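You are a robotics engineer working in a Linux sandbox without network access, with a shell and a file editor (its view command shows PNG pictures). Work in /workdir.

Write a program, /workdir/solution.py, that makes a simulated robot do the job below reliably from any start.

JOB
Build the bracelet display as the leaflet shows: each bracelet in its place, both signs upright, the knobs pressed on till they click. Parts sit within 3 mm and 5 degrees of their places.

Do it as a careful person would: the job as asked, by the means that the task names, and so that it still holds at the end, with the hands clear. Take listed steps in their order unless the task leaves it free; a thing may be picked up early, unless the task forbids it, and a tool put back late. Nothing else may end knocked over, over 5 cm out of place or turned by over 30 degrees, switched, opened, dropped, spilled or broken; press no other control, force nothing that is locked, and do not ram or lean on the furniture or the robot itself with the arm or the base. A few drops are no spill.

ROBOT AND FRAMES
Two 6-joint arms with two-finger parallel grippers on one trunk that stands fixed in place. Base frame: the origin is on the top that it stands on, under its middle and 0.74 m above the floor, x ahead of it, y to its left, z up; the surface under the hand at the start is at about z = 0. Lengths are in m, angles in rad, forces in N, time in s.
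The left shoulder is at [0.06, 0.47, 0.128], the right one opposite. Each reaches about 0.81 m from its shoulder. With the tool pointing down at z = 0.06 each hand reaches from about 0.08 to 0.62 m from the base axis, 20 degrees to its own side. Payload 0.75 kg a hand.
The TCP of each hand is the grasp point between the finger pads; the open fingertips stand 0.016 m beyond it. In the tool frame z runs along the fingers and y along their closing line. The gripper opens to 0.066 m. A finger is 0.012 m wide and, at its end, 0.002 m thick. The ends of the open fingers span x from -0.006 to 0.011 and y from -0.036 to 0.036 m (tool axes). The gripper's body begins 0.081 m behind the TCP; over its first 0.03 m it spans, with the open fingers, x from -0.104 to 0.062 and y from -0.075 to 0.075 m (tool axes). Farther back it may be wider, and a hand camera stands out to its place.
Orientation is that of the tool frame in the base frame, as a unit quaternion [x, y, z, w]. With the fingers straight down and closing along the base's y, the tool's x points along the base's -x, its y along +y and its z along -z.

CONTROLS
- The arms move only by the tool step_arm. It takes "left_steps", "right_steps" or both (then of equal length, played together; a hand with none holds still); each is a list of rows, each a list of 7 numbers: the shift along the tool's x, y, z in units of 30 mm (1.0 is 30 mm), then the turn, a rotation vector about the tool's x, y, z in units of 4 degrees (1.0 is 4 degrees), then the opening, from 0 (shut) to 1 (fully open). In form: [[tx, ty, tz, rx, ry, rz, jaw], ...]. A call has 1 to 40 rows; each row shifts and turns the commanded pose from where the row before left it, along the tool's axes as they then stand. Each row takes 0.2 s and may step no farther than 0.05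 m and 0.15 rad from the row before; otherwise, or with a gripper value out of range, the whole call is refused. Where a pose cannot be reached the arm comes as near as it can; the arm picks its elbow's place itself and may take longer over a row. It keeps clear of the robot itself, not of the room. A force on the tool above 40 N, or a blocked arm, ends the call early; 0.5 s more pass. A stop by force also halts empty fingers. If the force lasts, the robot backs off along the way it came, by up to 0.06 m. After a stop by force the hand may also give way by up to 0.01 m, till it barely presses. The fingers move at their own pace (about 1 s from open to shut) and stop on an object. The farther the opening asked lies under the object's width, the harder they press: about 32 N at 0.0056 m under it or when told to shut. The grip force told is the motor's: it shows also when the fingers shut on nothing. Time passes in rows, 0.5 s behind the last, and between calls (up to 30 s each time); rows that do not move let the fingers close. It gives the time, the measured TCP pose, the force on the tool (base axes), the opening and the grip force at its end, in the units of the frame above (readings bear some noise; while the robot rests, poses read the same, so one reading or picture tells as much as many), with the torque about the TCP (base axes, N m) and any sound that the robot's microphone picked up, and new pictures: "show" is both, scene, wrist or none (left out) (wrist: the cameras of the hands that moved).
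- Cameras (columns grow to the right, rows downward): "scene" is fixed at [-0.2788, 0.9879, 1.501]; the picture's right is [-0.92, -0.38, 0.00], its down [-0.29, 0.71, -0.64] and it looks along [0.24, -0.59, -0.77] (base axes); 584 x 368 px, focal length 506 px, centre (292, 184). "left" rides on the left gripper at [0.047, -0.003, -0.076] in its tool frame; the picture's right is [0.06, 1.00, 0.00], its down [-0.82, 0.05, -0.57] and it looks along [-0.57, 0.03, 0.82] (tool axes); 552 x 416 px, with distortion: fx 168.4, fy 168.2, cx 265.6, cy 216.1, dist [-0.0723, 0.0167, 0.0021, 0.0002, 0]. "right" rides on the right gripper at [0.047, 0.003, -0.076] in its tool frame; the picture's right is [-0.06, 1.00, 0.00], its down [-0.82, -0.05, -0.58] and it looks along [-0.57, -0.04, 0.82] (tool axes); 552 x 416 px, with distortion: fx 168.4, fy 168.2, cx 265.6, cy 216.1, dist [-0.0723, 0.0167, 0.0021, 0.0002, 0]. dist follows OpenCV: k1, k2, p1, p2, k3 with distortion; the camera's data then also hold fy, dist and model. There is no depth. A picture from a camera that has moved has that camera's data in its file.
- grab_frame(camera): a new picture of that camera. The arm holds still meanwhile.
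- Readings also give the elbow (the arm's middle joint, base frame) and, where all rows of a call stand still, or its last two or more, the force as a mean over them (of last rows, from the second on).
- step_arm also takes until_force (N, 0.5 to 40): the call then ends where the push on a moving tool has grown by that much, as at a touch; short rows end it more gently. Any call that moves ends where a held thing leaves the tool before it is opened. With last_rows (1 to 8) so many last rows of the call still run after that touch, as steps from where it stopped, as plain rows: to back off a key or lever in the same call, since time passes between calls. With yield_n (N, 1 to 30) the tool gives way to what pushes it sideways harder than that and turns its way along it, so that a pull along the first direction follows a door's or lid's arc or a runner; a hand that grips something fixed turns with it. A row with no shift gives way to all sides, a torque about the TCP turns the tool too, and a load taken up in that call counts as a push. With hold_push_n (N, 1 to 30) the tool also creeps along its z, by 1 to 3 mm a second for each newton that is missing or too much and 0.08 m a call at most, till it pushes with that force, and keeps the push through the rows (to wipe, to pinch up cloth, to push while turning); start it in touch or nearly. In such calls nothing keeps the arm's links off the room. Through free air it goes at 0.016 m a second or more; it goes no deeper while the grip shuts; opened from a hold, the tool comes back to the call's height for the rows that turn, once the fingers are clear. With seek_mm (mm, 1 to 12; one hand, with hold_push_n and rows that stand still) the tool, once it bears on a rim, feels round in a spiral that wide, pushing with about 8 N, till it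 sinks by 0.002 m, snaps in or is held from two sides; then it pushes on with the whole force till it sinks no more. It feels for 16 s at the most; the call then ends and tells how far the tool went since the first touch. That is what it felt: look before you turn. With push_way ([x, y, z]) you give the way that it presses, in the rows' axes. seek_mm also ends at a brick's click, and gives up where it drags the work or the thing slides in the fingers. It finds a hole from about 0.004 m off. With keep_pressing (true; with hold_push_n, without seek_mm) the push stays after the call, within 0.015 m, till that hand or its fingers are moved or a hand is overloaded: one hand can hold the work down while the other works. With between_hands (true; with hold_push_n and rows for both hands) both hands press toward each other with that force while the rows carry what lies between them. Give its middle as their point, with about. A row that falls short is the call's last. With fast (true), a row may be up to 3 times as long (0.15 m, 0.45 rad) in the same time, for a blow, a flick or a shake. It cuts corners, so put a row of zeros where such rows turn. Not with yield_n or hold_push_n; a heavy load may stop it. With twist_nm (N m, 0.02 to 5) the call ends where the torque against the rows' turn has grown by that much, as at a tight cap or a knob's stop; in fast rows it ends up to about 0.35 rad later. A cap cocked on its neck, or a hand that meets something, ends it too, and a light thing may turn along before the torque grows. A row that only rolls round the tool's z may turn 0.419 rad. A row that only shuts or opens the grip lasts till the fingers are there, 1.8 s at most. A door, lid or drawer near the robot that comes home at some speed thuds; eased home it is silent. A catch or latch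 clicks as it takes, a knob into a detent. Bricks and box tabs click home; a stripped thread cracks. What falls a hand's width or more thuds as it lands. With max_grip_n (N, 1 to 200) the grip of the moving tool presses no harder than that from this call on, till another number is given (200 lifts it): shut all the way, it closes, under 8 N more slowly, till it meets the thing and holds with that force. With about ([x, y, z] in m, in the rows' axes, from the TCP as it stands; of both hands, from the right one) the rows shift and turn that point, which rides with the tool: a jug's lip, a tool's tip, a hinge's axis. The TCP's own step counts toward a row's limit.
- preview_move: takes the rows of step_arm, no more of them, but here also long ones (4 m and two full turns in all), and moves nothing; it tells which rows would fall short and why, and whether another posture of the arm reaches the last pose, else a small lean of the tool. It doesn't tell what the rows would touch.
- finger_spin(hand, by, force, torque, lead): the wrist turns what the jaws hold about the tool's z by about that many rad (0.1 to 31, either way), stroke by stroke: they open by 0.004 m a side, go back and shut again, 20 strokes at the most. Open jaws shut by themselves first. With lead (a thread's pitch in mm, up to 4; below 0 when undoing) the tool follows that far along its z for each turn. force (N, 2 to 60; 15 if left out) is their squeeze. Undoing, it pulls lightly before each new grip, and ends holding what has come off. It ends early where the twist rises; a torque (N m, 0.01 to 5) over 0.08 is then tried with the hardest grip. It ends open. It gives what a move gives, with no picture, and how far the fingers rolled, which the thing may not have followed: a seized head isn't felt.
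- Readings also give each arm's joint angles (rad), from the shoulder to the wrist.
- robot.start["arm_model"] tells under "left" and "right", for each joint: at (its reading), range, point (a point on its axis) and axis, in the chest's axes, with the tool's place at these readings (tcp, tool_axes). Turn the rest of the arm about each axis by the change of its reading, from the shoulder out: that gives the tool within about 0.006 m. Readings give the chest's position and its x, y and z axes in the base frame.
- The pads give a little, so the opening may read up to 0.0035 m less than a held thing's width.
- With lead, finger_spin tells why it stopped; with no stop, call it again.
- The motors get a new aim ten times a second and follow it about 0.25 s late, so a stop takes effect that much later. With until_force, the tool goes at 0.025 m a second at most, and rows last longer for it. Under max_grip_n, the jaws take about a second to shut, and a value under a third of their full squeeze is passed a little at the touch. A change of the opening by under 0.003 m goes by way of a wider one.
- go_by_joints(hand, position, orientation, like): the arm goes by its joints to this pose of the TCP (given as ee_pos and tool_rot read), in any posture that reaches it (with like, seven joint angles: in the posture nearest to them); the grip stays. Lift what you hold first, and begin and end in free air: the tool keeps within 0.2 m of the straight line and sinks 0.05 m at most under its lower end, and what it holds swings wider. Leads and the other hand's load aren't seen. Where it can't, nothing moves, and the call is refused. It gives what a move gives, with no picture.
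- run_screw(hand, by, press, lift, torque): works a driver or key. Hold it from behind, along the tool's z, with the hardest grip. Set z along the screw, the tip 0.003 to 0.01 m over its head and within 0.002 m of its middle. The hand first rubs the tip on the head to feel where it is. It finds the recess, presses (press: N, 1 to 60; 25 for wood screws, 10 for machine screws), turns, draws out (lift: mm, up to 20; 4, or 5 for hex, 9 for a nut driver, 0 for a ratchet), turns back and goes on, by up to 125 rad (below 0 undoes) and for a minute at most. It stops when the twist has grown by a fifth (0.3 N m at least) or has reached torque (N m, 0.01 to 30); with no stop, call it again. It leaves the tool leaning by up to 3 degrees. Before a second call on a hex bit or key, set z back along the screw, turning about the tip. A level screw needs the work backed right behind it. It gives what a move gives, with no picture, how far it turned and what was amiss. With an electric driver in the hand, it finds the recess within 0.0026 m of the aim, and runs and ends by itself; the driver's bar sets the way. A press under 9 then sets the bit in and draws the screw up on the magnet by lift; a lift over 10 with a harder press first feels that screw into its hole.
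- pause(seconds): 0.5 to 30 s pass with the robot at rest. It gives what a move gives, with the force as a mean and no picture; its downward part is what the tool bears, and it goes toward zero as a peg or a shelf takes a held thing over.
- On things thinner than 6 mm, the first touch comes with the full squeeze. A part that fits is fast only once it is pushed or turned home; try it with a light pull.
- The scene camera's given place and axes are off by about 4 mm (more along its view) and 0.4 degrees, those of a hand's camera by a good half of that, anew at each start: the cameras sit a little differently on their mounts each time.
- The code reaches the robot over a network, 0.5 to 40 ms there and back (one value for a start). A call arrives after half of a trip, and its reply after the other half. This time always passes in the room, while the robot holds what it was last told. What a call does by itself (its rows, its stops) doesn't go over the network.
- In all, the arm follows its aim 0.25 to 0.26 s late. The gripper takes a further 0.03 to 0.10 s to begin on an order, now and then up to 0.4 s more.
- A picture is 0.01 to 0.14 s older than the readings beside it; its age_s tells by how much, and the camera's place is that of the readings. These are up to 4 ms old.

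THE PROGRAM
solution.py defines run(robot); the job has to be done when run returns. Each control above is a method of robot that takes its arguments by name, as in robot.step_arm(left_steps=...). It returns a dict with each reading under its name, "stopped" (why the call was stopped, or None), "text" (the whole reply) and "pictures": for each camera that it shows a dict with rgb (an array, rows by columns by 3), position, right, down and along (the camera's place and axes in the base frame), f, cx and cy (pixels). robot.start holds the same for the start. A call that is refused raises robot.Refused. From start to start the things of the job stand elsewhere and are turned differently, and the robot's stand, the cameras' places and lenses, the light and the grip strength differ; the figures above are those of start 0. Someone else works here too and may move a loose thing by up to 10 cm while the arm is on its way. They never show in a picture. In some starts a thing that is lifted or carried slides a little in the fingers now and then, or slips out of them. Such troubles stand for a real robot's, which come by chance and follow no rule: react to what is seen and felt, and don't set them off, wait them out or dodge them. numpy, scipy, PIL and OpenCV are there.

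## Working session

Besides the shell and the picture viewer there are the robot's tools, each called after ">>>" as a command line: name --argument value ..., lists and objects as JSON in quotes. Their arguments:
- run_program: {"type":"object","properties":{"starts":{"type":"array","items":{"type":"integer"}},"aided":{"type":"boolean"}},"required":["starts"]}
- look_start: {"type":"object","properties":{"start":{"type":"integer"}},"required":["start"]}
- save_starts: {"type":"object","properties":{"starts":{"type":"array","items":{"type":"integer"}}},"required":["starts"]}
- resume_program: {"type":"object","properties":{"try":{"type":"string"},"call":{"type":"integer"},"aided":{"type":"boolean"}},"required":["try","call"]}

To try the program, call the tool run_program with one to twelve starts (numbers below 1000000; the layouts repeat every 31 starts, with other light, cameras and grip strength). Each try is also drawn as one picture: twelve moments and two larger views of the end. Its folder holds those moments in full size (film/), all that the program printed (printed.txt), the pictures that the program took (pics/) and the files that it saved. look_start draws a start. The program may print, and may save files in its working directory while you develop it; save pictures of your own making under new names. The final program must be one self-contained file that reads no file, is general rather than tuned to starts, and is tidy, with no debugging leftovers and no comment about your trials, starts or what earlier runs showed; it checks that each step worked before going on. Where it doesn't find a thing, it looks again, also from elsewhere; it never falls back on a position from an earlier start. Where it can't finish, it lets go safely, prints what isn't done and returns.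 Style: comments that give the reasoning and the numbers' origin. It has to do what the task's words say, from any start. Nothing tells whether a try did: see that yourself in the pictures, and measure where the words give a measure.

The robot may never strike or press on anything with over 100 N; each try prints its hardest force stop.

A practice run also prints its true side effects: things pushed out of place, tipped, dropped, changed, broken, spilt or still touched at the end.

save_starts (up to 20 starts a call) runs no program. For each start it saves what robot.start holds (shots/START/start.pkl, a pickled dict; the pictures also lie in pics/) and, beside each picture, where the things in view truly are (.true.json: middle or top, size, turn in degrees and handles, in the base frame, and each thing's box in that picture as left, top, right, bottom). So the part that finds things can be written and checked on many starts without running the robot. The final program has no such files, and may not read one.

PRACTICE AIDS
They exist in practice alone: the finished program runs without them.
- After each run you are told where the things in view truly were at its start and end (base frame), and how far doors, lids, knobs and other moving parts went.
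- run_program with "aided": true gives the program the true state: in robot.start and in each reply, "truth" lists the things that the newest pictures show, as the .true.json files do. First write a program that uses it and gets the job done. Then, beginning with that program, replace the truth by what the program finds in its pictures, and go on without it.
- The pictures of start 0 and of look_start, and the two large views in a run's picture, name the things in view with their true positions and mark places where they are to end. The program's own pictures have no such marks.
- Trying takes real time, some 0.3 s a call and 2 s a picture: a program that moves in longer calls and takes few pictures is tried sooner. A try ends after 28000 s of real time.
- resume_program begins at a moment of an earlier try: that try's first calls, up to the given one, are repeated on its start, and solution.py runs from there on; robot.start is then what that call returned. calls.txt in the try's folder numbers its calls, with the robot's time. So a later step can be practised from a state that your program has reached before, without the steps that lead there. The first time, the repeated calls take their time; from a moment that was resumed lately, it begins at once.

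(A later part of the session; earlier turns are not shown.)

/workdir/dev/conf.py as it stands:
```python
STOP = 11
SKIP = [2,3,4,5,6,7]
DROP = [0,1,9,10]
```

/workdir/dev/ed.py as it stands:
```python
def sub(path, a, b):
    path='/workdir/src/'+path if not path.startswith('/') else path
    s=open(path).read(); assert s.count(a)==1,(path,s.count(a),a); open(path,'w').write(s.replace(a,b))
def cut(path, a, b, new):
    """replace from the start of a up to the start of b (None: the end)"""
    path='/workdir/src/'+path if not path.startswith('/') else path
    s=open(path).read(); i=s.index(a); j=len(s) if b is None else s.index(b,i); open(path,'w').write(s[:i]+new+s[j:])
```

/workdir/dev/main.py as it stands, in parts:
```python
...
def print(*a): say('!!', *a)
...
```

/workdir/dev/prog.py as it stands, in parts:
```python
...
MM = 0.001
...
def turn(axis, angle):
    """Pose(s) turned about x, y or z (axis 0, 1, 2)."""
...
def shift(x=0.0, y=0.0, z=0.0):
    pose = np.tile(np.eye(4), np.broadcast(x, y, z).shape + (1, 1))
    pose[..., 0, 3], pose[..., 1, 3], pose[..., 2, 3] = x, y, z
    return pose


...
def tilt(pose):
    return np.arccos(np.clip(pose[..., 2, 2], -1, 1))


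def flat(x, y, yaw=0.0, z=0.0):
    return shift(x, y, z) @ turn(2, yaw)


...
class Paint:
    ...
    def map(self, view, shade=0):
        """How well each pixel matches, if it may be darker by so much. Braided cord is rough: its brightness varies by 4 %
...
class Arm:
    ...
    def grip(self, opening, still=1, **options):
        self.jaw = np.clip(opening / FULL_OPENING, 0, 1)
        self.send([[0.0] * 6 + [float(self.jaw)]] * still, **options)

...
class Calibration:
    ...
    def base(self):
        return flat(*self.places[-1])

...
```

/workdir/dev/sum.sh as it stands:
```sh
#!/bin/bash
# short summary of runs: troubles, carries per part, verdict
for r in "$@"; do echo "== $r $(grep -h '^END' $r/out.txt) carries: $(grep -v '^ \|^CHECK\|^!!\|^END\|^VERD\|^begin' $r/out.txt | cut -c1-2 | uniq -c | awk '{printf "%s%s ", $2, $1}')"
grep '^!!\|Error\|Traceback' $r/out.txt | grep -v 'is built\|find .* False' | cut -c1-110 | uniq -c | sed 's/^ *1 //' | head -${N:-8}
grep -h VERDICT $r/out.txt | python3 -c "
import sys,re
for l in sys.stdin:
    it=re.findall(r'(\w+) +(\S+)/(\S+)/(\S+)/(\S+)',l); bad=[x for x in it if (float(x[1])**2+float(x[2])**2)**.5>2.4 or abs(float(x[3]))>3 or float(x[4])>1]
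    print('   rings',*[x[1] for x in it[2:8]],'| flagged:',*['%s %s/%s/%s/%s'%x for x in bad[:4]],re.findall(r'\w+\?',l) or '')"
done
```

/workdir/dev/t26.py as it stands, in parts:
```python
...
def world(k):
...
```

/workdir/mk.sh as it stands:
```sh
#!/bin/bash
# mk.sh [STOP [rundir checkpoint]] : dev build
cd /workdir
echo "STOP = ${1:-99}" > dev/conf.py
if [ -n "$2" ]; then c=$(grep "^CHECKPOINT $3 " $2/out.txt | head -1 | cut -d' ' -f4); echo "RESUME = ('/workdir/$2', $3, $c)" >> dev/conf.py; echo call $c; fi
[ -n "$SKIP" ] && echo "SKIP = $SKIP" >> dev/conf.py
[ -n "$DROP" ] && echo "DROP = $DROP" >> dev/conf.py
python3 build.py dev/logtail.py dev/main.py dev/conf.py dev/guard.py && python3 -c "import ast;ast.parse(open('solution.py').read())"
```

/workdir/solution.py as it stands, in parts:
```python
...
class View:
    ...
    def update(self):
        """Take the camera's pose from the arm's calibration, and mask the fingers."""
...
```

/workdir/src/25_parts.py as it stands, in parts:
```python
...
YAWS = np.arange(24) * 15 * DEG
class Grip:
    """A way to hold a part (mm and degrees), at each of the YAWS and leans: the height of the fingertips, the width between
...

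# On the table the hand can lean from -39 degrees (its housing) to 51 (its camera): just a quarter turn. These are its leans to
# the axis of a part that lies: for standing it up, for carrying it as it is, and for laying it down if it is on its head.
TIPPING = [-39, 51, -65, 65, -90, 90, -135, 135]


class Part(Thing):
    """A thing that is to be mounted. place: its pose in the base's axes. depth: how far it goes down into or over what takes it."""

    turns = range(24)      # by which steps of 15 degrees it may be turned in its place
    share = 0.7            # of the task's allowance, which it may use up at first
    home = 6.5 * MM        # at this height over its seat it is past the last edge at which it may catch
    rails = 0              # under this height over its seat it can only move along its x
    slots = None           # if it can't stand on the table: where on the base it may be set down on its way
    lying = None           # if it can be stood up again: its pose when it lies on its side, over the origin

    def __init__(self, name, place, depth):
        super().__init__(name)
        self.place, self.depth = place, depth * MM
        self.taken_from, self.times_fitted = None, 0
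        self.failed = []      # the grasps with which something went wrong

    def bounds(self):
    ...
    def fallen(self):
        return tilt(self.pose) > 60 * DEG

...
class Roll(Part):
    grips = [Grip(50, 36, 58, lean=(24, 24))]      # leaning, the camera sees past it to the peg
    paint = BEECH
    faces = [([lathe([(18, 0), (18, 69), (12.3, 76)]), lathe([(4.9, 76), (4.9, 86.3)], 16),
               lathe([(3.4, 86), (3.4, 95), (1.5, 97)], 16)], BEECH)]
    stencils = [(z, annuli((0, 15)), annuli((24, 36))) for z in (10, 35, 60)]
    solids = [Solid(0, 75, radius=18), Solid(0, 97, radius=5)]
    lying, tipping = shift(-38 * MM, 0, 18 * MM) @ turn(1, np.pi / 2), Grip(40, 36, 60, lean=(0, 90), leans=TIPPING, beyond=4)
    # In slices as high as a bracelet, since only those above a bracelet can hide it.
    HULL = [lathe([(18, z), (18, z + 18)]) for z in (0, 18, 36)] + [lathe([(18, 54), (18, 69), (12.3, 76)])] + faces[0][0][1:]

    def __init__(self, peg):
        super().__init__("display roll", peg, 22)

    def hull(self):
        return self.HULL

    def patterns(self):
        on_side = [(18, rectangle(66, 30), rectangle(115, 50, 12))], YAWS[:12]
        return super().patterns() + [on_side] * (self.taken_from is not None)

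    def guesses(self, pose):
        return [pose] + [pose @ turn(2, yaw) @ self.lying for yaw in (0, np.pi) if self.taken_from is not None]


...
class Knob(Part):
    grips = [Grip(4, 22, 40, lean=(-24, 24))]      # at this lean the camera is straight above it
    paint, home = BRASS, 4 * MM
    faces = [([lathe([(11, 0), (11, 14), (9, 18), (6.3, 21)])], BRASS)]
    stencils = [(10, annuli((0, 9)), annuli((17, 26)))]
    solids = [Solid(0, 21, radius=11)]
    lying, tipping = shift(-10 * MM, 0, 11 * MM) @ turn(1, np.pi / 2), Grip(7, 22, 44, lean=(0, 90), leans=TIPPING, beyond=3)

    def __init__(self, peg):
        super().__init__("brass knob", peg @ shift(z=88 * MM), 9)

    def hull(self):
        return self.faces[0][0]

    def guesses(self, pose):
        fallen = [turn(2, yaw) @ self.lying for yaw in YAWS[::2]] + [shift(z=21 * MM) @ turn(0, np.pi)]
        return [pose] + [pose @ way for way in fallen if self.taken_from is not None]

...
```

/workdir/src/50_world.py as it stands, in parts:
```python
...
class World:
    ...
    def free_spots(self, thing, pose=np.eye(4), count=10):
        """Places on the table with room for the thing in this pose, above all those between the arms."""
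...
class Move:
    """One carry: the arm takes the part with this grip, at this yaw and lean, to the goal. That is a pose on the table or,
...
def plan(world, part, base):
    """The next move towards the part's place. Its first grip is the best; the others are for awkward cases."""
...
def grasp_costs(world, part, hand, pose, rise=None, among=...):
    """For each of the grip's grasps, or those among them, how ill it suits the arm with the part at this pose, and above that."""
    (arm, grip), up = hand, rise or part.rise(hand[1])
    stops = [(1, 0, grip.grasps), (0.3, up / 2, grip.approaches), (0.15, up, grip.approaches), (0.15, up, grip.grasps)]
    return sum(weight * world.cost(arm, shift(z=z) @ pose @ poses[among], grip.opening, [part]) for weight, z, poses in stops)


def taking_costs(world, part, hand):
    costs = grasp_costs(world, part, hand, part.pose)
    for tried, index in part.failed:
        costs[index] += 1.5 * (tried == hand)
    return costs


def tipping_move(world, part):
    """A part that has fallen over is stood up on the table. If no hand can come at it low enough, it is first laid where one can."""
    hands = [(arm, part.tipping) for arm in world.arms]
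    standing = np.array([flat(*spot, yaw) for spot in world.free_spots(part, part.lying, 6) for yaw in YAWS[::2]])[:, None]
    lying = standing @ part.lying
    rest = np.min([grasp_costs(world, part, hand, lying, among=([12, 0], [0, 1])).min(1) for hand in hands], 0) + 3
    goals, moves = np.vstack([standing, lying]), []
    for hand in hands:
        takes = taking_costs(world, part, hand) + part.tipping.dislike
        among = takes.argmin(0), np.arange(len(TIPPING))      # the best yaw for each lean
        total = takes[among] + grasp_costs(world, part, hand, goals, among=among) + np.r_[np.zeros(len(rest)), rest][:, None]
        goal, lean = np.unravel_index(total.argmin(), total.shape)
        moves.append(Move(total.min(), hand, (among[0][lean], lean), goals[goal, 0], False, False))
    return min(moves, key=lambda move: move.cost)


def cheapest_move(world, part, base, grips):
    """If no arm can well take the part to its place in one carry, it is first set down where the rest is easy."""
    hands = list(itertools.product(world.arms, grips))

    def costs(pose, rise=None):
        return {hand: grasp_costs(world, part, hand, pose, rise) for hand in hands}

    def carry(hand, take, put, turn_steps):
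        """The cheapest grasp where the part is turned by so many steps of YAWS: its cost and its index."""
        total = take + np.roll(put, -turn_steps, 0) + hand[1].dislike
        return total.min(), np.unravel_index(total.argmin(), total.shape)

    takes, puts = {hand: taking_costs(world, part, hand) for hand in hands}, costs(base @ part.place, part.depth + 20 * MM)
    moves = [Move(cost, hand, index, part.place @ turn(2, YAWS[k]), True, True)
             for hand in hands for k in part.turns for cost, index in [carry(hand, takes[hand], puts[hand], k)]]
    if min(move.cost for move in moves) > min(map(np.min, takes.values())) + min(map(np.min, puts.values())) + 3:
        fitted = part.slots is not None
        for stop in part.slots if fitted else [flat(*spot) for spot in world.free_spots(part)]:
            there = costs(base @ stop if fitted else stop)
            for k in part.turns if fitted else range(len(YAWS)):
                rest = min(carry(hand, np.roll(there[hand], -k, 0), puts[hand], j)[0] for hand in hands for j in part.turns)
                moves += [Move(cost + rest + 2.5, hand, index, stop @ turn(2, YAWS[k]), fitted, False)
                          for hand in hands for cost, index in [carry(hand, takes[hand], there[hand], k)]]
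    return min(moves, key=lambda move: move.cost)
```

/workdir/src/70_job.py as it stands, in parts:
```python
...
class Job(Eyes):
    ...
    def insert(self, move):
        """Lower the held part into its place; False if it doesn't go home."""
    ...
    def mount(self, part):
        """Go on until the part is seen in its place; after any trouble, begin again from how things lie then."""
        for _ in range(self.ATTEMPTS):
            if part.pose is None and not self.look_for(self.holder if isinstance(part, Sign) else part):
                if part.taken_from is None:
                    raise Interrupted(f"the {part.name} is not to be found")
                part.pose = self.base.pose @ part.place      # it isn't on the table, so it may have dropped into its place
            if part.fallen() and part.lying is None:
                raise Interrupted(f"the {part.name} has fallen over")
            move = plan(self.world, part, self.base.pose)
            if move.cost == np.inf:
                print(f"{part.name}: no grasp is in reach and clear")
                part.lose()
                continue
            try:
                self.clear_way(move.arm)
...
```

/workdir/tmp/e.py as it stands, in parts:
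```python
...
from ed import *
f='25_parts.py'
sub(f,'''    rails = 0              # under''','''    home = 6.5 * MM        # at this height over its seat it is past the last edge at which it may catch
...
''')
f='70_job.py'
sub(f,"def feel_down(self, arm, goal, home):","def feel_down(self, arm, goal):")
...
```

```bash
cd /workdir && python3 - <<'EOF'
import sys; sys.path.insert(0,'dev')
from ed import *
cut('25_parts.py','# On the table the hand can lean from','class Part(Thing)','''# On the table the hand can lean from -39 degrees (its housing) to 51 (its camera): just a quarter turn. These are its leans to
# the axis of a fallen part: two for standing it up, two for laying it down if it is on its head, the rest for carrying it as it is.
TIPPING = [-39, 51, -129, 141, -65, 65, -90, 90, -165, 165]


''')
sub('25_parts.py',"    lying = None           # if it can be stood up again: its pose when it lies on its side, over the origin","    falls = []             # if it can be stood up again: its poses over the origin when it is on its side, and on its head")
sub('25_parts.py',"    lying, tipping = shift(-38 * MM, 0, 18 * MM) @ turn(1, np.pi / 2), Grip(","    falls, tipping = [shift(-38 * MM, 0, 18 * MM) @ turn(1, np.pi / 2)], Grip(")
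sub('25_parts.py',"pose @ turn(2, yaw) @ self.lying for yaw in (0, np.pi)","pose @ turn(2, yaw) @ self.falls[0] for yaw in (0, np.pi)")
sub('25_parts.py',"    lying, tipping = shift(-10 * MM, 0, 11 * MM) @ turn(1, np.pi / 2), Grip(7, 22, 44, lean=(0, 90), leans=TIPPING, beyond=3)",
"    falls = [shift(-10 * MM, 0, 11 * MM) @ turn(1, np.pi / 2), shift(z=21 * MM) @ turn(1, np.pi)]\n    tipping = Grip(7, 22, 44, lean=(0, 90), leans=TIPPING, beyond=3)")
sub('25_parts.py',"[turn(2, yaw) @ self.lying for yaw in YAWS[::2]] + [shift(z=21 * MM) @ turn(0, np.pi)]","[turn(2, yaw) @ self.falls[0] for yaw in YAWS[::2]] + self.falls[1:]")
sub('70_job.py',"part.fallen() and part.lying is None","part.fallen() and not part.falls")
cut('50_world.py','def tipping_move','def cheapest_move','''def tipping_move(world, part):
    """A part that has fallen over is stood up on the table, a quarter turn at a time. If no hand can come at it low enough
    for that, it is first carried to where one can."""
    hands = [(arm, part.tipping) for arm in world.arms]
    spots = [part.pose[:2, 3], *world.free_spots(part, part.falls[0], 6)]
    standing = np.array([flat(*spot, yaw) for spot in spots[len(spots) > 1:] for yaw in YAWS[::2]])[:, None]
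    goals, rest, moves = np.vstack([standing] + [standing @ fall for fall in part.falls]), [np.zeros(len(standing))], []
    for k, fall in enumerate(part.falls):      # what the next quarter turn would cost from there, and 6 for each one to come
        among = [12, 0], [2 * k, 2 * k + 1]
        rest.append(np.min([grasp_costs(world, part, hand, standing @ fall, among=among).min(1) for hand in hands], 0) + 6 * (k + 1))
    for hand in hands:
        takes = taking_costs(world, part, hand)
        among = takes.argmin(0), np.arange(len(TIPPING))      # the best yaw for each lean
        total = takes[among] + grasp_costs(world, part, hand, goals, among=among) + np.concatenate(rest)[:, None]
        goal, lean = np.unravel_index(total.argmin(), total.shape)
        moves.append(Move(total.min(), hand, (among[0][lean], lean), goals[goal, 0], False, False))
    return min(moves, key=lambda move: move.cost)


''')
EOF
python3 build.py && cat > dev/t74.py <<'EOF'
# tipping planner on random lying poses
from t26 import *
rng=np.random.default_rng(0)
for k in map(int,sys.argv[1:]):
    e=world(k); B=e.base.pose; s='%2d'%k
    for n in (0,9):
        for p in e.parts[:n]: p.pose=B@p.place
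        p=e.parts[n]
        for trial in range(3 if n==0 else 5):
            p.pose=flat(0,0); spots=list(e.world.free_spots(p,p.falls[0],25)); p.pose=flat(*spots[rng.integers(len(spots))],rng.uniform(0,6.3))@p.falls[trial>1 and n>0]; s+=' |'+p.name[:1]+('U' if tilt(p.pose)>3 else ''); t=time.time()
            for _ in range(5):
                m=plan(e.world,p,B); s+=f" {m.arm.side[0]}{m.grip.leans[m.index[1]]}:{m.cost:.0f}"; p.pose=m.goal
                if not p.fallen() or m.cost==np.inf: break
    print(s,'%.1fs'%(time.time()-t))
EOF
cd dev && python3 t74.py 16 2 5 9 20
```

```text
16 |d l-39:0 |d l65:1 |d r65:0 |b r-39:0 |b r51:1 |bU l141:6 l51:0 |bU r141:6 l51:0 |bU r165:12 r141:6 l51:0 5.9s
 2 |d r65:0 |d r51:0 |d r65:0 |b l-65:6 l-39:0 |b r-90:7 l-39:0 |bU r165:12 l141:6 r51:0 |bU r-165:12 l-129:6 r-39:0 |bU r141:6 l-39:0 4.1s
 5 |d l65:0 |d r65:0 |d r65:0 |b l-39:0 |b r-90:6 l51:0 |bU l141:6 r-39:0 |bU l141:6 r-39:0 |bU l141:6 r-39:0 3.4s
 9 |d l-129:10 l65:0 |d l-129:7 l65:0 |d r65:0 |b r51:0 |b r90:6 l-39:0 |bU r-129:12 l-129:6 r-39:0 |bU l141:6 r51:0 |bU r-129:6 l-39:0 3.7s
20 |d l65:0 |d l65:0 |d l65:0 |b l-90:6 l-39:0 |b l51:0 |bU l-129:7 r51:0 |bU r-165:12 l141:7 r-39:0 |bU l141:7 r-39:0 3.2s
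```

```bash
cd /workdir && python3 - <<'EOF'
import sys; sys.path.insert(0,'dev')
from ed import *
sub('50_world.py',"    spots = [part.pose[:2, 3], *world.free_spots(part, part.falls[0], 6)]\n","    spots = list(world.free_spots(part, part.falls[0], 6)) or [part.pose[:2, 3]]\n")
sub('50_world.py',"for spot in spots[len(spots) > 1:] for yaw","for spot in spots for yaw")
sub('25_parts.py',"Grip(7, 22, 44, lean=(0, 90), leans","Grip(7, 22, 44, leans")
sub('25_parts.py',"Grip(40, 36, 60, lean=(0, 90), leans","Grip(40, 36, 60, leans")
sub('/workdir/mk.sh','python3 build.py dev/logtail.py','''[ -n "$PER" ] && echo "import os as _os; globals().update(($PER).get(int(_os.getcwd().split('start')[-1]), {}))" >> dev/conf.py
python3 build.py dev/logtail.py''')
EOF
PER="{s: dict(SKIP=[2,3,4,5,6,7], DROP=[9,10], STOP=11) for s in (33, 35)}" ./mk.sh && tail -12 solution.py | head -4
```

```text
        dy = wrap((yaw - heading(G)) * len(p.turns)) / len(p.turns) / DEG * (len(p.turns) < 24)
        out.append('%s %.1f/%.0f/%.0f/%d' % (p.name[:4], np.linalg.norm(c[:2] - G[:2, 3]) * 1e3, (x['foot_top_z'][0] - G[2, 3]) * 1e3, dy, x['tilt']))
    return ' '.join(out)
STOP = 99
```

>>> run_program --starts '[33,35,16,18,19,20,21,23,24,25]' --aided true

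```text
start 33: the program ran to its end; ended at 507 s after 385 calls; force stops 0; side effects: none; picture: runs/030_start33/film.png
truly, at the start (base frame, m): display base middle [0.36, -0.08, 0.022], turned -90.0 degrees; display roll middle [0.366, 0.209, 0.049], turned 172.0 degrees; display roll middle [0.475, -0.104, 0.049], turned 64.0 degrees; purple bracelet middle [0.074, -0.25, 0.009], turned 64.0 degrees; teal bracelet middle [0.17, 0.088, 0.009], turned 51.0 degrees; pink bracelet middle [0.187, -0.211, 0.009], turned -85.0 degrees; yellow bracelet middle [0.499, 0.212, 0.009], turned -175.0 degrees; white bracelet middle [0.422, 0.104, 0.009], turned -105.0 degrees; grey bracelet middle [0.34, -0.269, 0.009], turned 3.0 degrees; top bar middle [0.151, -0.102, 0.019], turned -17.0 degrees; header sign middle [0.27, -0.388, 0.035], turned -102.0 degrees; price sign middle [0.212, -0.376, 0.03], turned -102.0 degrees; brass knob middle [0.305, 0.245, 0.011], turned -178.0 degrees; brass knob middle [0.191, 0.194, 0.011], turned 84.0 degrees; bar rest middle [0.184, -0.059, 0.006], turned -69.0 degrees; hand crank middle [0.404, 0.32, 0.031], turned -180.0 degrees
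truly, at the end (base frame, m): display base middle [0.36, -0.08, 0.022], turned -90.0 degrees; display roll middle [0.373, -0.018, 0.071], turned 165.0 degrees; display roll middle [0.374, -0.142, 0.071], turned 57.0 degrees; purple bracelet middle [0.074, -0.25, 0.009], turned 64.0 degrees; teal bracelet middle [0.145, 0.153, 0.009], turned 54.0 degrees; pink bracelet middle [0.187, -0.211, 0.009], turned -85.0 degrees; yellow bracelet middle [0.499, 0.212, 0.009], turned -175.0 degrees; white bracelet middle [0.422, 0.104, 0.009], turned -105.0 degrees; grey bracelet middle [0.34, -0.269, 0.009], turned 3.0 degrees; top bar middle [0.373, -0.08, 0.11], turned -90.0 degrees; header sign middle [0.27, -0.388, 0.035], turned -102.0 degrees; price sign middle [0.212, -0.376, 0.03], turned -102.0 degrees; brass knob middle [0.373, -0.018, 0.121], turned -115.0 degrees; brass knob middle [0.152, 0.145, 0.011], turned 110.0 degrees; cover plate middle [0.26, 0.397, 0.013], turned -90.0 degrees; sign holder middle [0.241, -0.382, 0.01], turned -102.0 degrees

start 35: the program ran to its end; ended at 390 s after 295 calls; force stops 0; side effects: none; picture: runs/030_start35/film.png
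truly, at the start (base frame, m): display base middle [0.36, -0.08, 0.022], turned -90.0 degrees; display roll middle [0.449, 0.222, 0.049], turned -43.0 degrees; display roll middle [0.502, -0.41, 0.049], turned 95.0 degrees; purple bracelet middle [0.405, -0.41, 0.009], turned 94.0 degrees; teal bracelet middle [0.215, 0.06, 0.009], turned 73.0 degrees; pink bracelet middle [0.411, -0.256, 0.009], turned -167.0 degrees; yellow bracelet middle [0.463, 0.102, 0.009], turned 123.0 degrees; white bracelet middle [0.136, 0.208, 0.009], turned 43.0 degrees; grey bracelet middle [0.21, -0.206, 0.009], turned 23.0 degrees; top bar middle [0.474, -0.105, 0.01], turned 71.0 degrees; header sign middle [0.297, -0.384, 0.035], turned -79.0 degrees; price sign middle [0.238, -0.396, 0.03], turned -79.0 degrees; brass knob middle [0.322, 0.139, 0.011], turned 57.0 degrees; brass knob middle [0.134, 0.028, 0.011], turned -180.0 degrees; bar rest middle [0.21, -0.08, 0.006], turned -90.0 degrees; sign holder middle [0.267, -0.39, 0.01], turned -79.0 degrees
truly, at the end (base frame, m): display base middle [0.36, -0.08, 0.022], turned -90.0 degrees; display roll middle [0.374, -0.018, 0.071], turned -44.0 degrees; display roll middle [0.374, -0.142, 0.071], turned 90.0 degrees; purple bracelet middle [0.405, -0.41, 0.009], turned 94.0 degrees; teal bracelet middle [0.215, 0.06, 0.009], turned 73.0 degrees; pink bracelet middle [0.411, -0.256, 0.009], turned -167.0 degrees; yellow bracelet middle [0.463, 0.102, 0.009], turned 123.0 degrees; white bracelet middle [0.136, 0.208, 0.009], turned 43.0 degrees; grey bracelet middle [0.21, -0.206, 0.009], turned 23.0 degrees; top bar middle [0.374, -0.08, 0.11], turned 90.0 degrees; header sign middle [0.297, -0.384, 0.035], turned -79.0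 degrees; price sign middle [0.238, -0.396, 0.03], turned -79.0 degrees; brass knob middle [0.252, 0.106, 0.011], turned 34.0 degrees; brass knob middle [0.134, 0.028, 0.011], turned -180.0 degrees; cover plate middle [0.26, 0.397, 0.013], turned -90.0 degrees; sign holder middle [0.267, -0.39, 0.01], turned -79.0 degrees

start 16: the program ran to its end; ended at 907 s after 727 calls; force stops 0; side effects: none; picture: runs/030_start16/film.png
truly, at the start (base frame, m): display base middle [0.344, -0.094, 0.022], turned -90.0 degrees; display roll middle [0.39, 0.181, 0.049], turned -175.0 degrees; display roll middle [0.476, -0.055, 0.049], turned 32.0 degrees; purple bracelet middle [0.14, -0.284, 0.009], turned 3.0 degrees; teal bracelet middle [0.383, 0.096, 0.009], turned 154.0 degrees; pink bracelet middle [0.406, -0.342, 0.009], turned 10.0 degrees; yellow bracelet middle [0.551, 0.213, 0.009], turned 167.0 degrees; white bracelet middle [0.207, 0.229, 0.009], turned -133.0 degrees; grey bracelet middle [0.086, -0.121, 0.009], turned -1.0 degrees; top bar middle [0.185, 0.066, 0.01], turned -148.0 degrees; header sign middle [0.292, -0.363, 0.035], turned -79.0 degrees; price sign middle [0.233, -0.374, 0.03], turned -79.0 degrees; brass knob middle [0.328, 0.175, 0.011], turned -153.0 degrees; brass knob middle [0.467, 0.044, 0.011], turned -77.0 degrees; hand crank middle [0.404, 0.32, 0.031], turned -180.0 degrees; bar rest middle [0.21, -0.08, 0.006], turned -90.0 degrees
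truly, at the end (base frame, m): display base middle [0.344, -0.094, 0.022], turned -90.0 degrees; display roll middle [0.358, -0.032, 0.071], turned -160.0 degrees; display roll middle [0.358, -0.156, 0.071], turned 15.0 degrees; purple bracelet middle [0.355, -0.033, 0.031], turned -155.0 degrees; teal bracelet middle [0.356, -0.154, 0.031], turned 154.0 degrees; pink bracelet middle [0.355, -0.032, 0.049], turned -180.0 degrees; yellow bracelet middle [0.356, -0.156, 0.049], turned 180.0 degrees; white bracelet middle [0.356, -0.031, 0.067], turned 151.0 degrees; grey bracelet middle [0.356, -0.157, 0.067], turned -155.0 degrees; top bar middle [0.358, -0.094, 0.11], turned -90.0 degrees; header sign middle [0.357, -0.095, 0.135], turned 90.0 degrees; price sign middle [0.3, -0.093, 0.042], turned 90.0 degrees; brass knob middle [0.358, -0.032, 0.121], turned -93.0 degrees; brass knob middle [0.358, -0.156, 0.121], turned -74.0 degrees; cover plate middle [0.26, 0.397, 0.013], turned -90.0 degrees; sign holder middle [0.265, -0.367, 0.01], turned -80.0 degrees

start 18: the program ran to its end; ended at 905 s after 739 calls; force stops 0; side effects: none; picture: runs/030_start18/film.png
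truly, at the start (base frame, m): display base middle [0.354, -0.079, 0.022], turned -90.0 degrees; display roll middle [0.417, 0.234, 0.049], turned -150.0 degrees; display roll middle [0.473, -0.08, 0.049], turned -40.0 degrees; purple bracelet middle [0.107, -0.298, 0.009], turned -154.0 degrees; teal bracelet middle [0.141, 0.056, 0.009], turned -80.0 degrees; pink bracelet middle [0.414, -0.251, 0.009], turned 101.0 degrees; yellow bracelet middle [0.446, 0.097, 0.009], turned -19.0 degrees; white bracelet middle [0.27, 0.143, 0.009], turned -107.0 degrees; grey bracelet middle [0.228, -0.251, 0.009], turned -179.0 degrees; top bar middle [0.134, -0.088, 0.01], turned -70.0 degrees; header sign middle [0.298, -0.36, 0.035], turned -91.0 degrees; price sign middle [0.238, -0.359, 0.03], turned -91.0 degrees; brass knob middle [0.112, 0.125, 0.011], turned 9.0 degrees; brass knob middle [0.239, 0.049, 0.011], turned -159.0 degrees; bar rest middle [0.2, -0.086, 0.006], turned -99.0 degrees; sign holder middle [0.268, -0.36, 0.01], turned -91.0 degrees
truly, at the end (base frame, m): display base middle [0.354, -0.079, 0.022], turned -90.0 degrees; display roll middle [0.368, -0.017, 0.071], turned -153.0 degrees; display roll middle [0.368, -0.141, 0.071], turned -42.0 degrees; purple bracelet middle [0.366, -0.019, 0.031], turned -156.0 degrees; teal bracelet middle [0.365, -0.14, 0.031], turned 155.0 degrees; pink bracelet middle [0.366, -0.017, 0.049], turned 180.0 degrees; yellow bracelet middle [0.366, -0.141, 0.049], turned 180.0 degrees; white bracelet middle [0.365, -0.016, 0.067], turned 156.0 degrees; grey bracelet middle [0.365, -0.143, 0.067], turned -154.0 degrees; top bar middle [0.369, -0.079, 0.11], turned -90.0 degrees; header sign middle [0.369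, -0.079, 0.135], turned 90.0 degrees; price sign middle [0.31, -0.079, 0.042], turned 90.0 degrees; brass knob middle [0.368, -0.017, 0.121], turned -15.0 degrees; brass knob middle [0.368, -0.141, 0.121], turned -130.0 degrees; cover plate middle [0.26, 0.397, 0.013], turned -90.0 degrees; sign holder middle [0.268, -0.36, 0.01], turned -91.0 degrees

start 19: the program ran to its end; ended at 1129 s after 925 calls; force stops 0; side effects: none; picture: runs/030_start19/film.png
truly, at the start (base frame, m): display base middle [0.369, -0.073, 0.022], turned -86.0 degrees; display roll middle [0.276, 0.258, 0.049], turned 98.0 degrees; display roll middle [0.481, -0.113, 0.049], turned 165.0 degrees; purple bracelet middle [0.48, -0.377, 0.009], turned 44.0 degrees; teal bracelet middle [0.081, 0.086, 0.009], turned -108.0 degrees; pink bracelet middle [0.469, -0.27, 0.009], turned -82.0 degrees; yellow bracelet middle [0.195, 0.157, 0.009], turned -26.0 degrees; white bracelet middle [0.232, 0.056, 0.009], turned 163.0 degrees; grey bracelet middle [0.226, -0.42, 0.009], turned -141.0 degrees; top bar middle [0.119, -0.085, 0.01], turned -68.0 degrees; header sign middle [0.33, -0.265, 0.035], turned -81.0 degrees; price sign middle [0.271, -0.274, 0.03], turned -81.0 degrees; brass knob middle [0.388, 0.176, 0.011], turned 35.0 degrees; brass knob middle [0.323, 0.143, 0.011], turned -180.0 degrees; sign holder middle [0.301, -0.27, 0.01], turned -81.0 degrees; bar rest middle [0.21, -0.08, 0.006], turned -90.0 degrees
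truly, at the end (base frame, m): display base middle [0.369, -0.072, 0.022], turned -86.0 degrees; display roll middle [0.379, -0.009, 0.071], turned 115.0 degrees; display roll middle [0.387, -0.133, 0.071], turned 175.0 degrees; purple bracelet middle [0.376, -0.011, 0.031], turned -151.0 degrees; teal bracelet middle [0.386, -0.133, 0.031], turned 160.0 degrees; pink bracelet middle [0.377, -0.009, 0.049], turned -177.0 degrees; yellow bracelet middle [0.385, -0.134, 0.049], turned -177.0 degrees; white bracelet middle [0.377, -0.009, 0.067], turned 159.0 degrees; grey bracelet middle [0.385, -0.132, 0.067], turned -152.0 degrees; top bar middle [0.383, -0.071, 0.11], turned -86.0 degrees; header sign middle [0.382, -0.07, 0.135], turned 94.0 degrees; price sign middle [0.325, -0.074, 0.042], turned 94.0 degrees; brass knob middle [0.379, -0.009, 0.121], turned 70.0 degrees; brass knob middle [0.387, -0.133, 0.121], turned -150.0 degrees; cover plate middle [0.26, 0.397, 0.013], turned -90.0 degrees; cord hook middle [0.39, 0.425, 0.029], turned -90.0 degrees

start 20: the program ran to its end; ended at 769 s after 600 calls; force stops 0; side effects: none; picture: runs/030_start20/film.png
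truly, at the start (base frame, m): display base middle [0.339, -0.079, 0.022], turned -85.0 degrees; display roll middle [0.341, 0.241, 0.049], turned -62.0 degrees; display roll middle [0.414, -0.428, 0.049], turned -6.0 degrees; purple bracelet middle [0.143, -0.2, 0.009], turned -145.0 degrees; teal bracelet middle [0.167, 0.039, 0.009], turned 142.0 degrees; pink bracelet middle [0.44, -0.273, 0.009], turned 4.0 degrees; yellow bracelet middle [0.455, 0.099, 0.009], turned -18.0 degrees; white bracelet middle [0.31, 0.132, 0.009], turned 23.0 degrees; grey bracelet middle [0.331, -0.262, 0.009], turned 29.0 degrees; top bar middle [0.462, -0.058, 0.01], turned -94.0 degrees; header sign middle [0.352, -0.381, 0.035], turned -81.0 degrees; price sign middle [0.293, -0.39, 0.03], turned -81.0 degrees; brass knob middle [0.466, 0.181, 0.011], turned 145.0 degrees; brass knob middle [0.13, -0.055, 0.011], turned -103.0 degrees; bar rest middle [0.21, -0.08, 0.006], turned -90.0 degrees; hand crank middle [0.404, 0.32, 0.031], turned -180.0 degrees
truly, at the end (base frame, m): display base middle [0.339, -0.079, 0.022], turned -85.0 degrees; display roll middle [0.348, -0.016, 0.071], turned -46.0 degrees; display roll middle [0.358, -0.139, 0.071], turned -7.0 degrees; purple bracelet middle [0.346, -0.017, 0.031], turned -150.0 degrees; teal bracelet middle [0.356, -0.137, 0.031], turned 160.0 degrees; pink bracelet middle [0.345, -0.015, 0.049], turned -175.0 degrees; yellow bracelet middle [0.356, -0.14, 0.049], turned -176.0 degrees; white bracelet middle [0.345, -0.015, 0.067], turned 160.0 degrees; grey bracelet middle [0.357, -0.14, 0.067], turned -149.0 degrees; top bar middle [0.353, -0.078, 0.11], turned -85.0 degrees; header sign middle [0.352, -0.381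, 0.035], turned -81.0 degrees; price sign middle [0.293, -0.39, 0.03], turned -81.0 degrees; brass knob middle [0.383, 0.083, 0.011], turned 122.0 degrees; brass knob middle [0.13, -0.055, 0.011], turned -103.0 degrees; cover plate middle [0.26, 0.397, 0.013], turned -90.0 degrees; cord hook middle [0.39, 0.425, 0.029], turned -90.0 degrees

start 21: the program ran to its end; ended at 1027 s after 858 calls; force stops 0; side effects: none; picture: runs/030_start21/film.png
truly, at the start (base frame, m): display base middle [0.398, -0.089, 0.022], turned -91.0 degrees; display roll middle [0.329, 0.085, 0.049], turned 125.0 degrees; display roll middle [0.5, -0.312, 0.049], turned 19.0 degrees; purple bracelet middle [0.239, -0.196, 0.009], turned 153.0 degrees; teal bracelet middle [0.068, 0.101, 0.009], turned 102.0 degrees; pink bracelet middle [0.39, -0.464, 0.009], turned 86.0 degrees; yellow bracelet middle [0.421, 0.099, 0.009], turned -19.0 degrees; white bracelet middle [0.187, 0.062, 0.009], turned 153.0 degrees; grey bracelet middle [0.397, -0.285, 0.009], turned 180.0 degrees; top bar middle [0.106, -0.098, 0.01], turned -95.0 degrees; header sign middle [0.301, -0.334, 0.035], turned -119.0 degrees; price sign middle [0.248, -0.305, 0.03], turned -119.0 degrees; brass knob middle [0.467, 0.178, 0.011], turned -153.0 degrees; brass knob middle [0.188, 0.241, 0.011], turned -26.0 degrees; bar rest middle [0.21, -0.08, 0.006], turned -90.0 degrees; hand crank middle [0.404, 0.32, 0.031], turned -180.0 degrees
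truly, at the end (base frame, m): display base middle [0.398, -0.089, 0.022], turned -91.0 degrees; display roll middle [0.414, -0.027, 0.071], turned 177.0 degrees; display roll middle [0.411, -0.151, 0.071], turned 23.0 degrees; purple bracelet middle [0.411, -0.029, 0.031], turned -156.0 degrees; teal bracelet middle [0.407, -0.15, 0.031], turned 154.0 degrees; pink bracelet middle [0.411, -0.027, 0.049], turned 179.0 degrees; yellow bracelet middle [0.409, -0.151, 0.049], turned 179.0 degrees; white bracelet middle [0.412, -0.026, 0.067], turned 153.0 degrees; grey bracelet middle [0.409, -0.151, 0.067], turned -156.0 degrees; top bar middle [0.413, -0.089, 0.11], turned 89.0 degrees; header sign middle [0.413, -0.088, 0.135], turned 89.0 degrees; price sign middle [0.354, -0.088, 0.042], turned 89.0 degrees; brass knob middle [0.411, -0.151, 0.121], turned -82.0 degrees; brass knob middle [0.414, -0.027, 0.121], turned 84.0 degrees; cover plate middle [0.26, 0.397, 0.013], turned -90.0 degrees; cord hook middle [0.39, 0.425, 0.029], turned -90.0 degrees

start 23: the program ran to its end; ended at 834 s after 662 calls; force stops 0; side effects: none; picture: runs/030_start23/film.png
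truly, at the start (base frame, m): display base middle [0.337, -0.079, 0.022], turned -91.0 degrees; display roll middle [0.145, 0.225, 0.049], turned -14.0 degrees; display roll middle [0.449, -0.099, 0.049], turned 163.0 degrees; purple bracelet middle [0.091, -0.234, 0.009], turned -25.0 degrees; teal bracelet middle [0.22, 0.035, 0.009], turned 0.0 degrees; pink bracelet middle [0.449, -0.266, 0.009], turned 21.0 degrees; yellow bracelet middle [0.407, 0.114, 0.009], turned 65.0 degrees; white bracelet middle [0.284, 0.144, 0.009], turned -6.0 degrees; grey bracelet middle [0.387, -0.438, 0.009], turned 59.0 degrees; top bar middle [0.13, -0.093, 0.01], turned -85.0 degrees; header sign middle [0.291, -0.371, 0.035], turned -117.0 degrees; price sign middle [0.238, -0.344, 0.03], turned -117.0 degrees; brass knob middle [0.147, 0.079, 0.011], turned 151.0 degrees; brass knob middle [0.215, 0.15, 0.011], turned 28.0 degrees; sign holder middle [0.264, -0.358, 0.01], turned -117.0 degrees; bar rest middle [0.21, -0.08, 0.006], turned -90.0 degrees
truly, at the end (base frame, m): display base middle [0.337, -0.079, 0.022], turned -91.0 degrees; display roll middle [0.352, -0.017, 0.071], turned 24.0 degrees; display roll middle [0.35, -0.141, 0.071], turned 164.0 degrees; purple bracelet middle [0.349, -0.019, 0.031], turned -156.0 degrees; teal bracelet middle [0.348, -0.14, 0.031], turned 154.0 degrees; pink bracelet middle [0.35, -0.017, 0.049], turned 180.0 degrees; yellow bracelet middle [0.348, -0.141, 0.049], turned 179.0 degrees; white bracelet middle [0.349, -0.016, 0.067], turned 154.0 degrees; grey bracelet middle [0.346, -0.143, 0.067], turned -156.0 degrees; top bar middle [0.35, -0.079, 0.11], turned 89.0 degrees; header sign middle [0.35, -0.079, 0.135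], turned 89.0 degrees; price sign middle [0.293, -0.078, 0.042], turned 89.0 degrees; brass knob middle [0.35, -0.141, 0.121], turned 151.0 degrees; brass knob middle [0.352, -0.017, 0.121], turned 91.0 degrees; cover plate middle [0.26, 0.397, 0.013], turned -90.0 degrees; sign holder middle [0.267, -0.357, 0.01], turned -117.0 degrees

start 24: the program ran to its end; ended at 842 s after 662 calls; force stops 0; side effects: none; picture: runs/030_start24/film.png
truly, at the start (base frame, m): display base middle [0.315, -0.097, 0.022], turned -90.0 degrees; display roll middle [0.479, 0.041, 0.049], turned 23.0 degrees; display roll middle [0.247, -0.416, 0.049], turned -122.0 degrees; purple bracelet middle [0.136, -0.253, 0.009], turned 69.0 degrees; teal bracelet middle [0.167, 0.121, 0.009], turned -130.0 degrees; pink bracelet middle [0.469, -0.272, 0.009], turned -101.0 degrees; yellow bracelet middle [0.49, 0.199, 0.009], turned -19.0 degrees; white bracelet middle [0.371, 0.115, 0.009], turned 47.0 degrees; grey bracelet middle [0.363, -0.427, 0.009], turned 92.0 degrees; top bar middle [0.12, -0.08, 0.017], turned 121.0 degrees; header sign middle [0.326, -0.299, 0.035], turned -72.0 degrees; price sign middle [0.269, -0.317, 0.03], turned -72.0 degrees; brass knob middle [0.458, -0.049, 0.011], turned 64.0 degrees; brass knob middle [0.171, 0.204, 0.011], turned -90.0 degrees; bar rest middle [0.185, -0.082, 0.006], turned -98.0 degrees; leaflet middle [0.629, -0.08, 0.133], turned -90.0 degrees
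truly, at the end (base frame, m): display base middle [0.315, -0.097, 0.022], turned -90.0 degrees; display roll middle [0.329, -0.034, 0.071], turned -31.0 degrees; display roll middle [0.329, -0.159, 0.071], turned -135.0 degrees; purple bracelet middle [0.327, -0.036, 0.031], turned -154.0 degrees; teal bracelet middle [0.327, -0.158, 0.031], turned 155.0 degrees; pink bracelet middle [0.327, -0.034, 0.049], turned 180.0 degrees; yellow bracelet middle [0.326, -0.158, 0.049], turned 180.0 degrees; white bracelet middle [0.326, -0.034, 0.067], turned 155.0 degrees; grey bracelet middle [0.327, -0.16, 0.067], turned -155.0 degrees; top bar middle [0.328, -0.097, 0.11], turned 90.0 degrees; header sign middle [0.328, -0.097, 0.135], turned 90.0 degrees; price sign middle [0.271, -0.097, 0.042], turned 90.0 degrees; brass knob middle [0.329, -0.159, 0.121], turned 58.0 degrees; brass knob middle [0.329, -0.034, 0.121], turned 0.0 degrees; cover plate middle [0.26, 0.397, 0.013], turned -90.0 degrees; cord hook middle [0.39, 0.475, 0.029], turned -90.0 degrees

start 25: the program ran to its end; ended at 893 s after 720 calls; force stops 0; side effects: none; picture: runs/030_start25/film.png
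truly, at the start (base frame, m): display base middle [0.355, -0.105, 0.022], turned -92.0 degrees; display roll middle [0.389, 0.236, 0.049], turned -72.0 degrees; display roll middle [0.573, -0.402, 0.049], turned 162.0 degrees; purple bracelet middle [0.134, -0.233, 0.009], turned 158.0 degrees; teal bracelet middle [0.058, 0.104, 0.009], turned -166.0 degrees; pink bracelet middle [0.474, -0.196, 0.009], turned -75.0 degrees; yellow bracelet middle [0.394, 0.094, 0.009], turned 26.0 degrees; white bracelet middle [0.236, 0.094, 0.009], turned -88.0 degrees; grey bracelet middle [0.417, -0.362, 0.009], turned -61.0 degrees; top bar middle [0.162, -0.028, 0.017], turned -38.0 degrees; header sign middle [0.259, -0.397, 0.035], turned -107.0 degrees; price sign middle [0.202, -0.38, 0.03], turned -107.0 degrees; brass knob middle [0.406, 0.176, 0.011], turned 162.0 degrees; brass knob middle [0.309, 0.265, 0.011], turned 133.0 degrees; bar rest middle [0.174, -0.022, 0.006], turned -89.0 degrees; leaflet middle [0.63, -0.098, 0.133], turned -89.0 degrees
truly, at the end (base frame, m): display base middle [0.355, -0.105, 0.022], turned -92.0 degrees; display roll middle [0.371, -0.043, 0.071], turned -58.0 degrees; display roll middle [0.367, -0.167, 0.071], turned 151.0 degrees; purple bracelet middle [0.369, -0.044, 0.031], turned -157.0 degrees; teal bracelet middle [0.364, -0.165, 0.031], turned 151.0 degrees; pink bracelet middle [0.369, -0.043, 0.049], turned 178.0 degrees; yellow bracelet middle [0.364, -0.167, 0.049], turned 178.0 degrees; white bracelet middle [0.367, -0.042, 0.067], turned 153.0 degrees; grey bracelet middle [0.364, -0.168, 0.067], turned -157.0 degrees; top bar middle [0.369, -0.106, 0.11], turned -92.0 degrees; header sign middle [0.369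, -0.106, 0.135], turned 88.0 degrees; price sign middle [0.311, -0.102, 0.042], turned 88.0 degrees; brass knob middle [0.367, -0.167, 0.121], turned -131.0 degrees; brass knob middle [0.371, -0.043, 0.121], turned -46.0 degrees; sign holder middle [0.235, -0.386, 0.01], turned -109.0 degrees; cover plate middle [0.26, 0.397, 0.013], turned -90.0 degrees
```

```bash
cd /workdir && N=12 dev/sum.sh runs/030*
```

```text
== runs/030_start16 END t 906.8 cpu 85 carries: di2 pu1 te2 pi1 ye2 wh3 gr1 to1 br2 pr1 he1 
   rings 0.4 1.0 0.0 1.0 0.8 0.8 | flagged: whit 0.8/0/-4/0 
== runs/030_start18 END t 905.0 cpu 80 carries: di2 pu3 te1 pi3 ye2 wh1 gr1 to1 br2 pr1 he1 
   rings 1.1 0.4 1.0 1.0 0.3 0.7 | flagged: 
== runs/030_start19 END t 1128.7 cpu 96 carries: di2 pu3 te4 pi3 ye4 wh1 gr2 to1 br2 pr1 he1 
!! pink bracelet: it isn't where it was
!! find pink bracelet [412.2 -339.8 0.0] T[-1.2 -3.9 0.3]y-76
      2 !! yellow bracelet: the fingers are held up
   rings 0.4 1.9 1.4 1.2 1.5 2.3 | flagged: 
== runs/030_start20 END t 768.8 cpu 85 carries: di2 pu2 te1 pi1 ye2 wh1 gr1 to1 br9 
!! brass knob: it doesn't go into its place
!! brass knob: stopped in row 8 (left hand): the held thing left the tool; the commanded pose is now the measu
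!! find brass knob [390.2 82.0 10.9] T[1.8 2.2 0.3]t180
      3 !! brass knob: it has been moved
!! Giving up: the brass knob won't go into its place.
!! Not done: brass knob, brass knob, price sign, header sign
   rings 1.2 1.6 1.4 0.7 0.3 1.6 | flagged: bras 105.2/-110/-0/180 bras 223.9/-110/-0/180 pric 307.1/-12/4/0 head 303.2/-100/4/0 
== runs/030_start21 END t 1027.5 cpu 90 carries: di2 pu1 te2 pi2 ye2 wh1 gr2 to1 br5 pr1 he3 
!! brass knob: it isn't where it was
!! find brass knob [126.7 240.7 -0.8] T[2.1 1.6 1.2]
   rings 0.8 1.2 0.9 1.1 1.6 1.7 | flagged: 
== runs/030_start23 END t 834.5 cpu 77 carries: di2 pu2 te1 pi1 ye2 wh1 gr1 to2 br2 pr1 he2 
!! top bar: it isn't in the fingers
!! find top bar [135.0 -90.4 -0.2] T[-0.6 -2.2 1.2]y-0
   rings 0.6 0.8 1.0 1.1 0.4 1.3 | flagged: 
== runs/030_start24 END t 842.2 cpu 70 carries: di2 pu2 te2 pi1 ye2 wh1 gr1 to1 br2 pr1 he1 
!! teal bracelet: it isn't where it was
!! find teal bracelet [230.9 184.8 0.0] T[0.7 -1.2 1.9]y1
   rings 0.8 0.8 1.4 1.0 0.4 0.8 | flagged: 
== runs/030_start25 END t 892.5 cpu 78 carries: di2 pu2 te4 pi1 ye1 wh1 gr2 to1 br3 pr1 he1 
!! teal bracelet: it isn't where it was
!! find teal bracelet [101.8 137.2 0.0] T[1.8 -2.4 2.6]y0
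!! teal bracelet: the fingers are held up
   rings 0.9 1.0 0.9 0.4 1.5 0.6 | flagged: 
== runs/030_start33 END t 506.5 cpu 69 carries: di2 to1 br14 
!! DROP brass knob 0.2 [328.5 196.5 86.4]
!! brass knob: injected drop
!! find brass knob [324.8 210.1 10.8] T[-0.0 1.1 -0.1]t90
!! brass knob: the fingers are held up
!! DROP brass knob 0.1 [220.0 141.4 78.9]
!! brass knob: injected drop
!! find brass knob [155.3 143.6 21.7] T[-1.2 -1.0 -0.4]t180
      2 !! brass knob: it has been moved
!! brass knob: no grasp is in reach and clear
!! find brass knob [155.9 143.2 20.5] T[-1.8 -0.6 0.8]t180
!! brass knob: it has been moved
!! Giving up: the brass knob won't go into its place.
   rings 381.9 372.6 266.8 376.7 134.1 132.4 | flagged: purp 381.9/-22/-141/0 teal 372.6/-22/-101/0 pink 266.8/-40/95/0 yell 376.7/-40/5/0 
== runs/030_start35 END t 390.3 cpu 65 carries: di2 to1 br9 
!! DROP brass knob 0.1 [329.1 138.6 74.0]
!! brass knob: injected drop
!! find brass knob [250.2 106.0 20.5] T[0.8 -0.2 1.9]t158
!! brass knob: it isn't where it was
!! find brass knob [250.1 106.5 21.5] T[0.9 -0.7 0.9]t158
!! brass knob: it isn't where it was
!! find brass knob [249.9 106.3 21.6] T[1.1 -0.5 0.8]t158
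!! brass knob: it isn't where it was
!! find brass knob [250.2 106.5 21.4] T[0.8 -0.7 1.0]t158
!! brass knob: it isn't where it was
!! find brass knob [250.0 106.5 21.5] T[1.0 -0.6 0.9]t158
!! brass knob: it isn't where it was
   rings 396.2 255.4 240.7 257.9 328.4 179.0 | flagged: purp 396.2/-22/-111/0 teal 255.4/-22/-82/0 pink 240.7/-40/13/0 yell 257.9/-40/-57/0 
```

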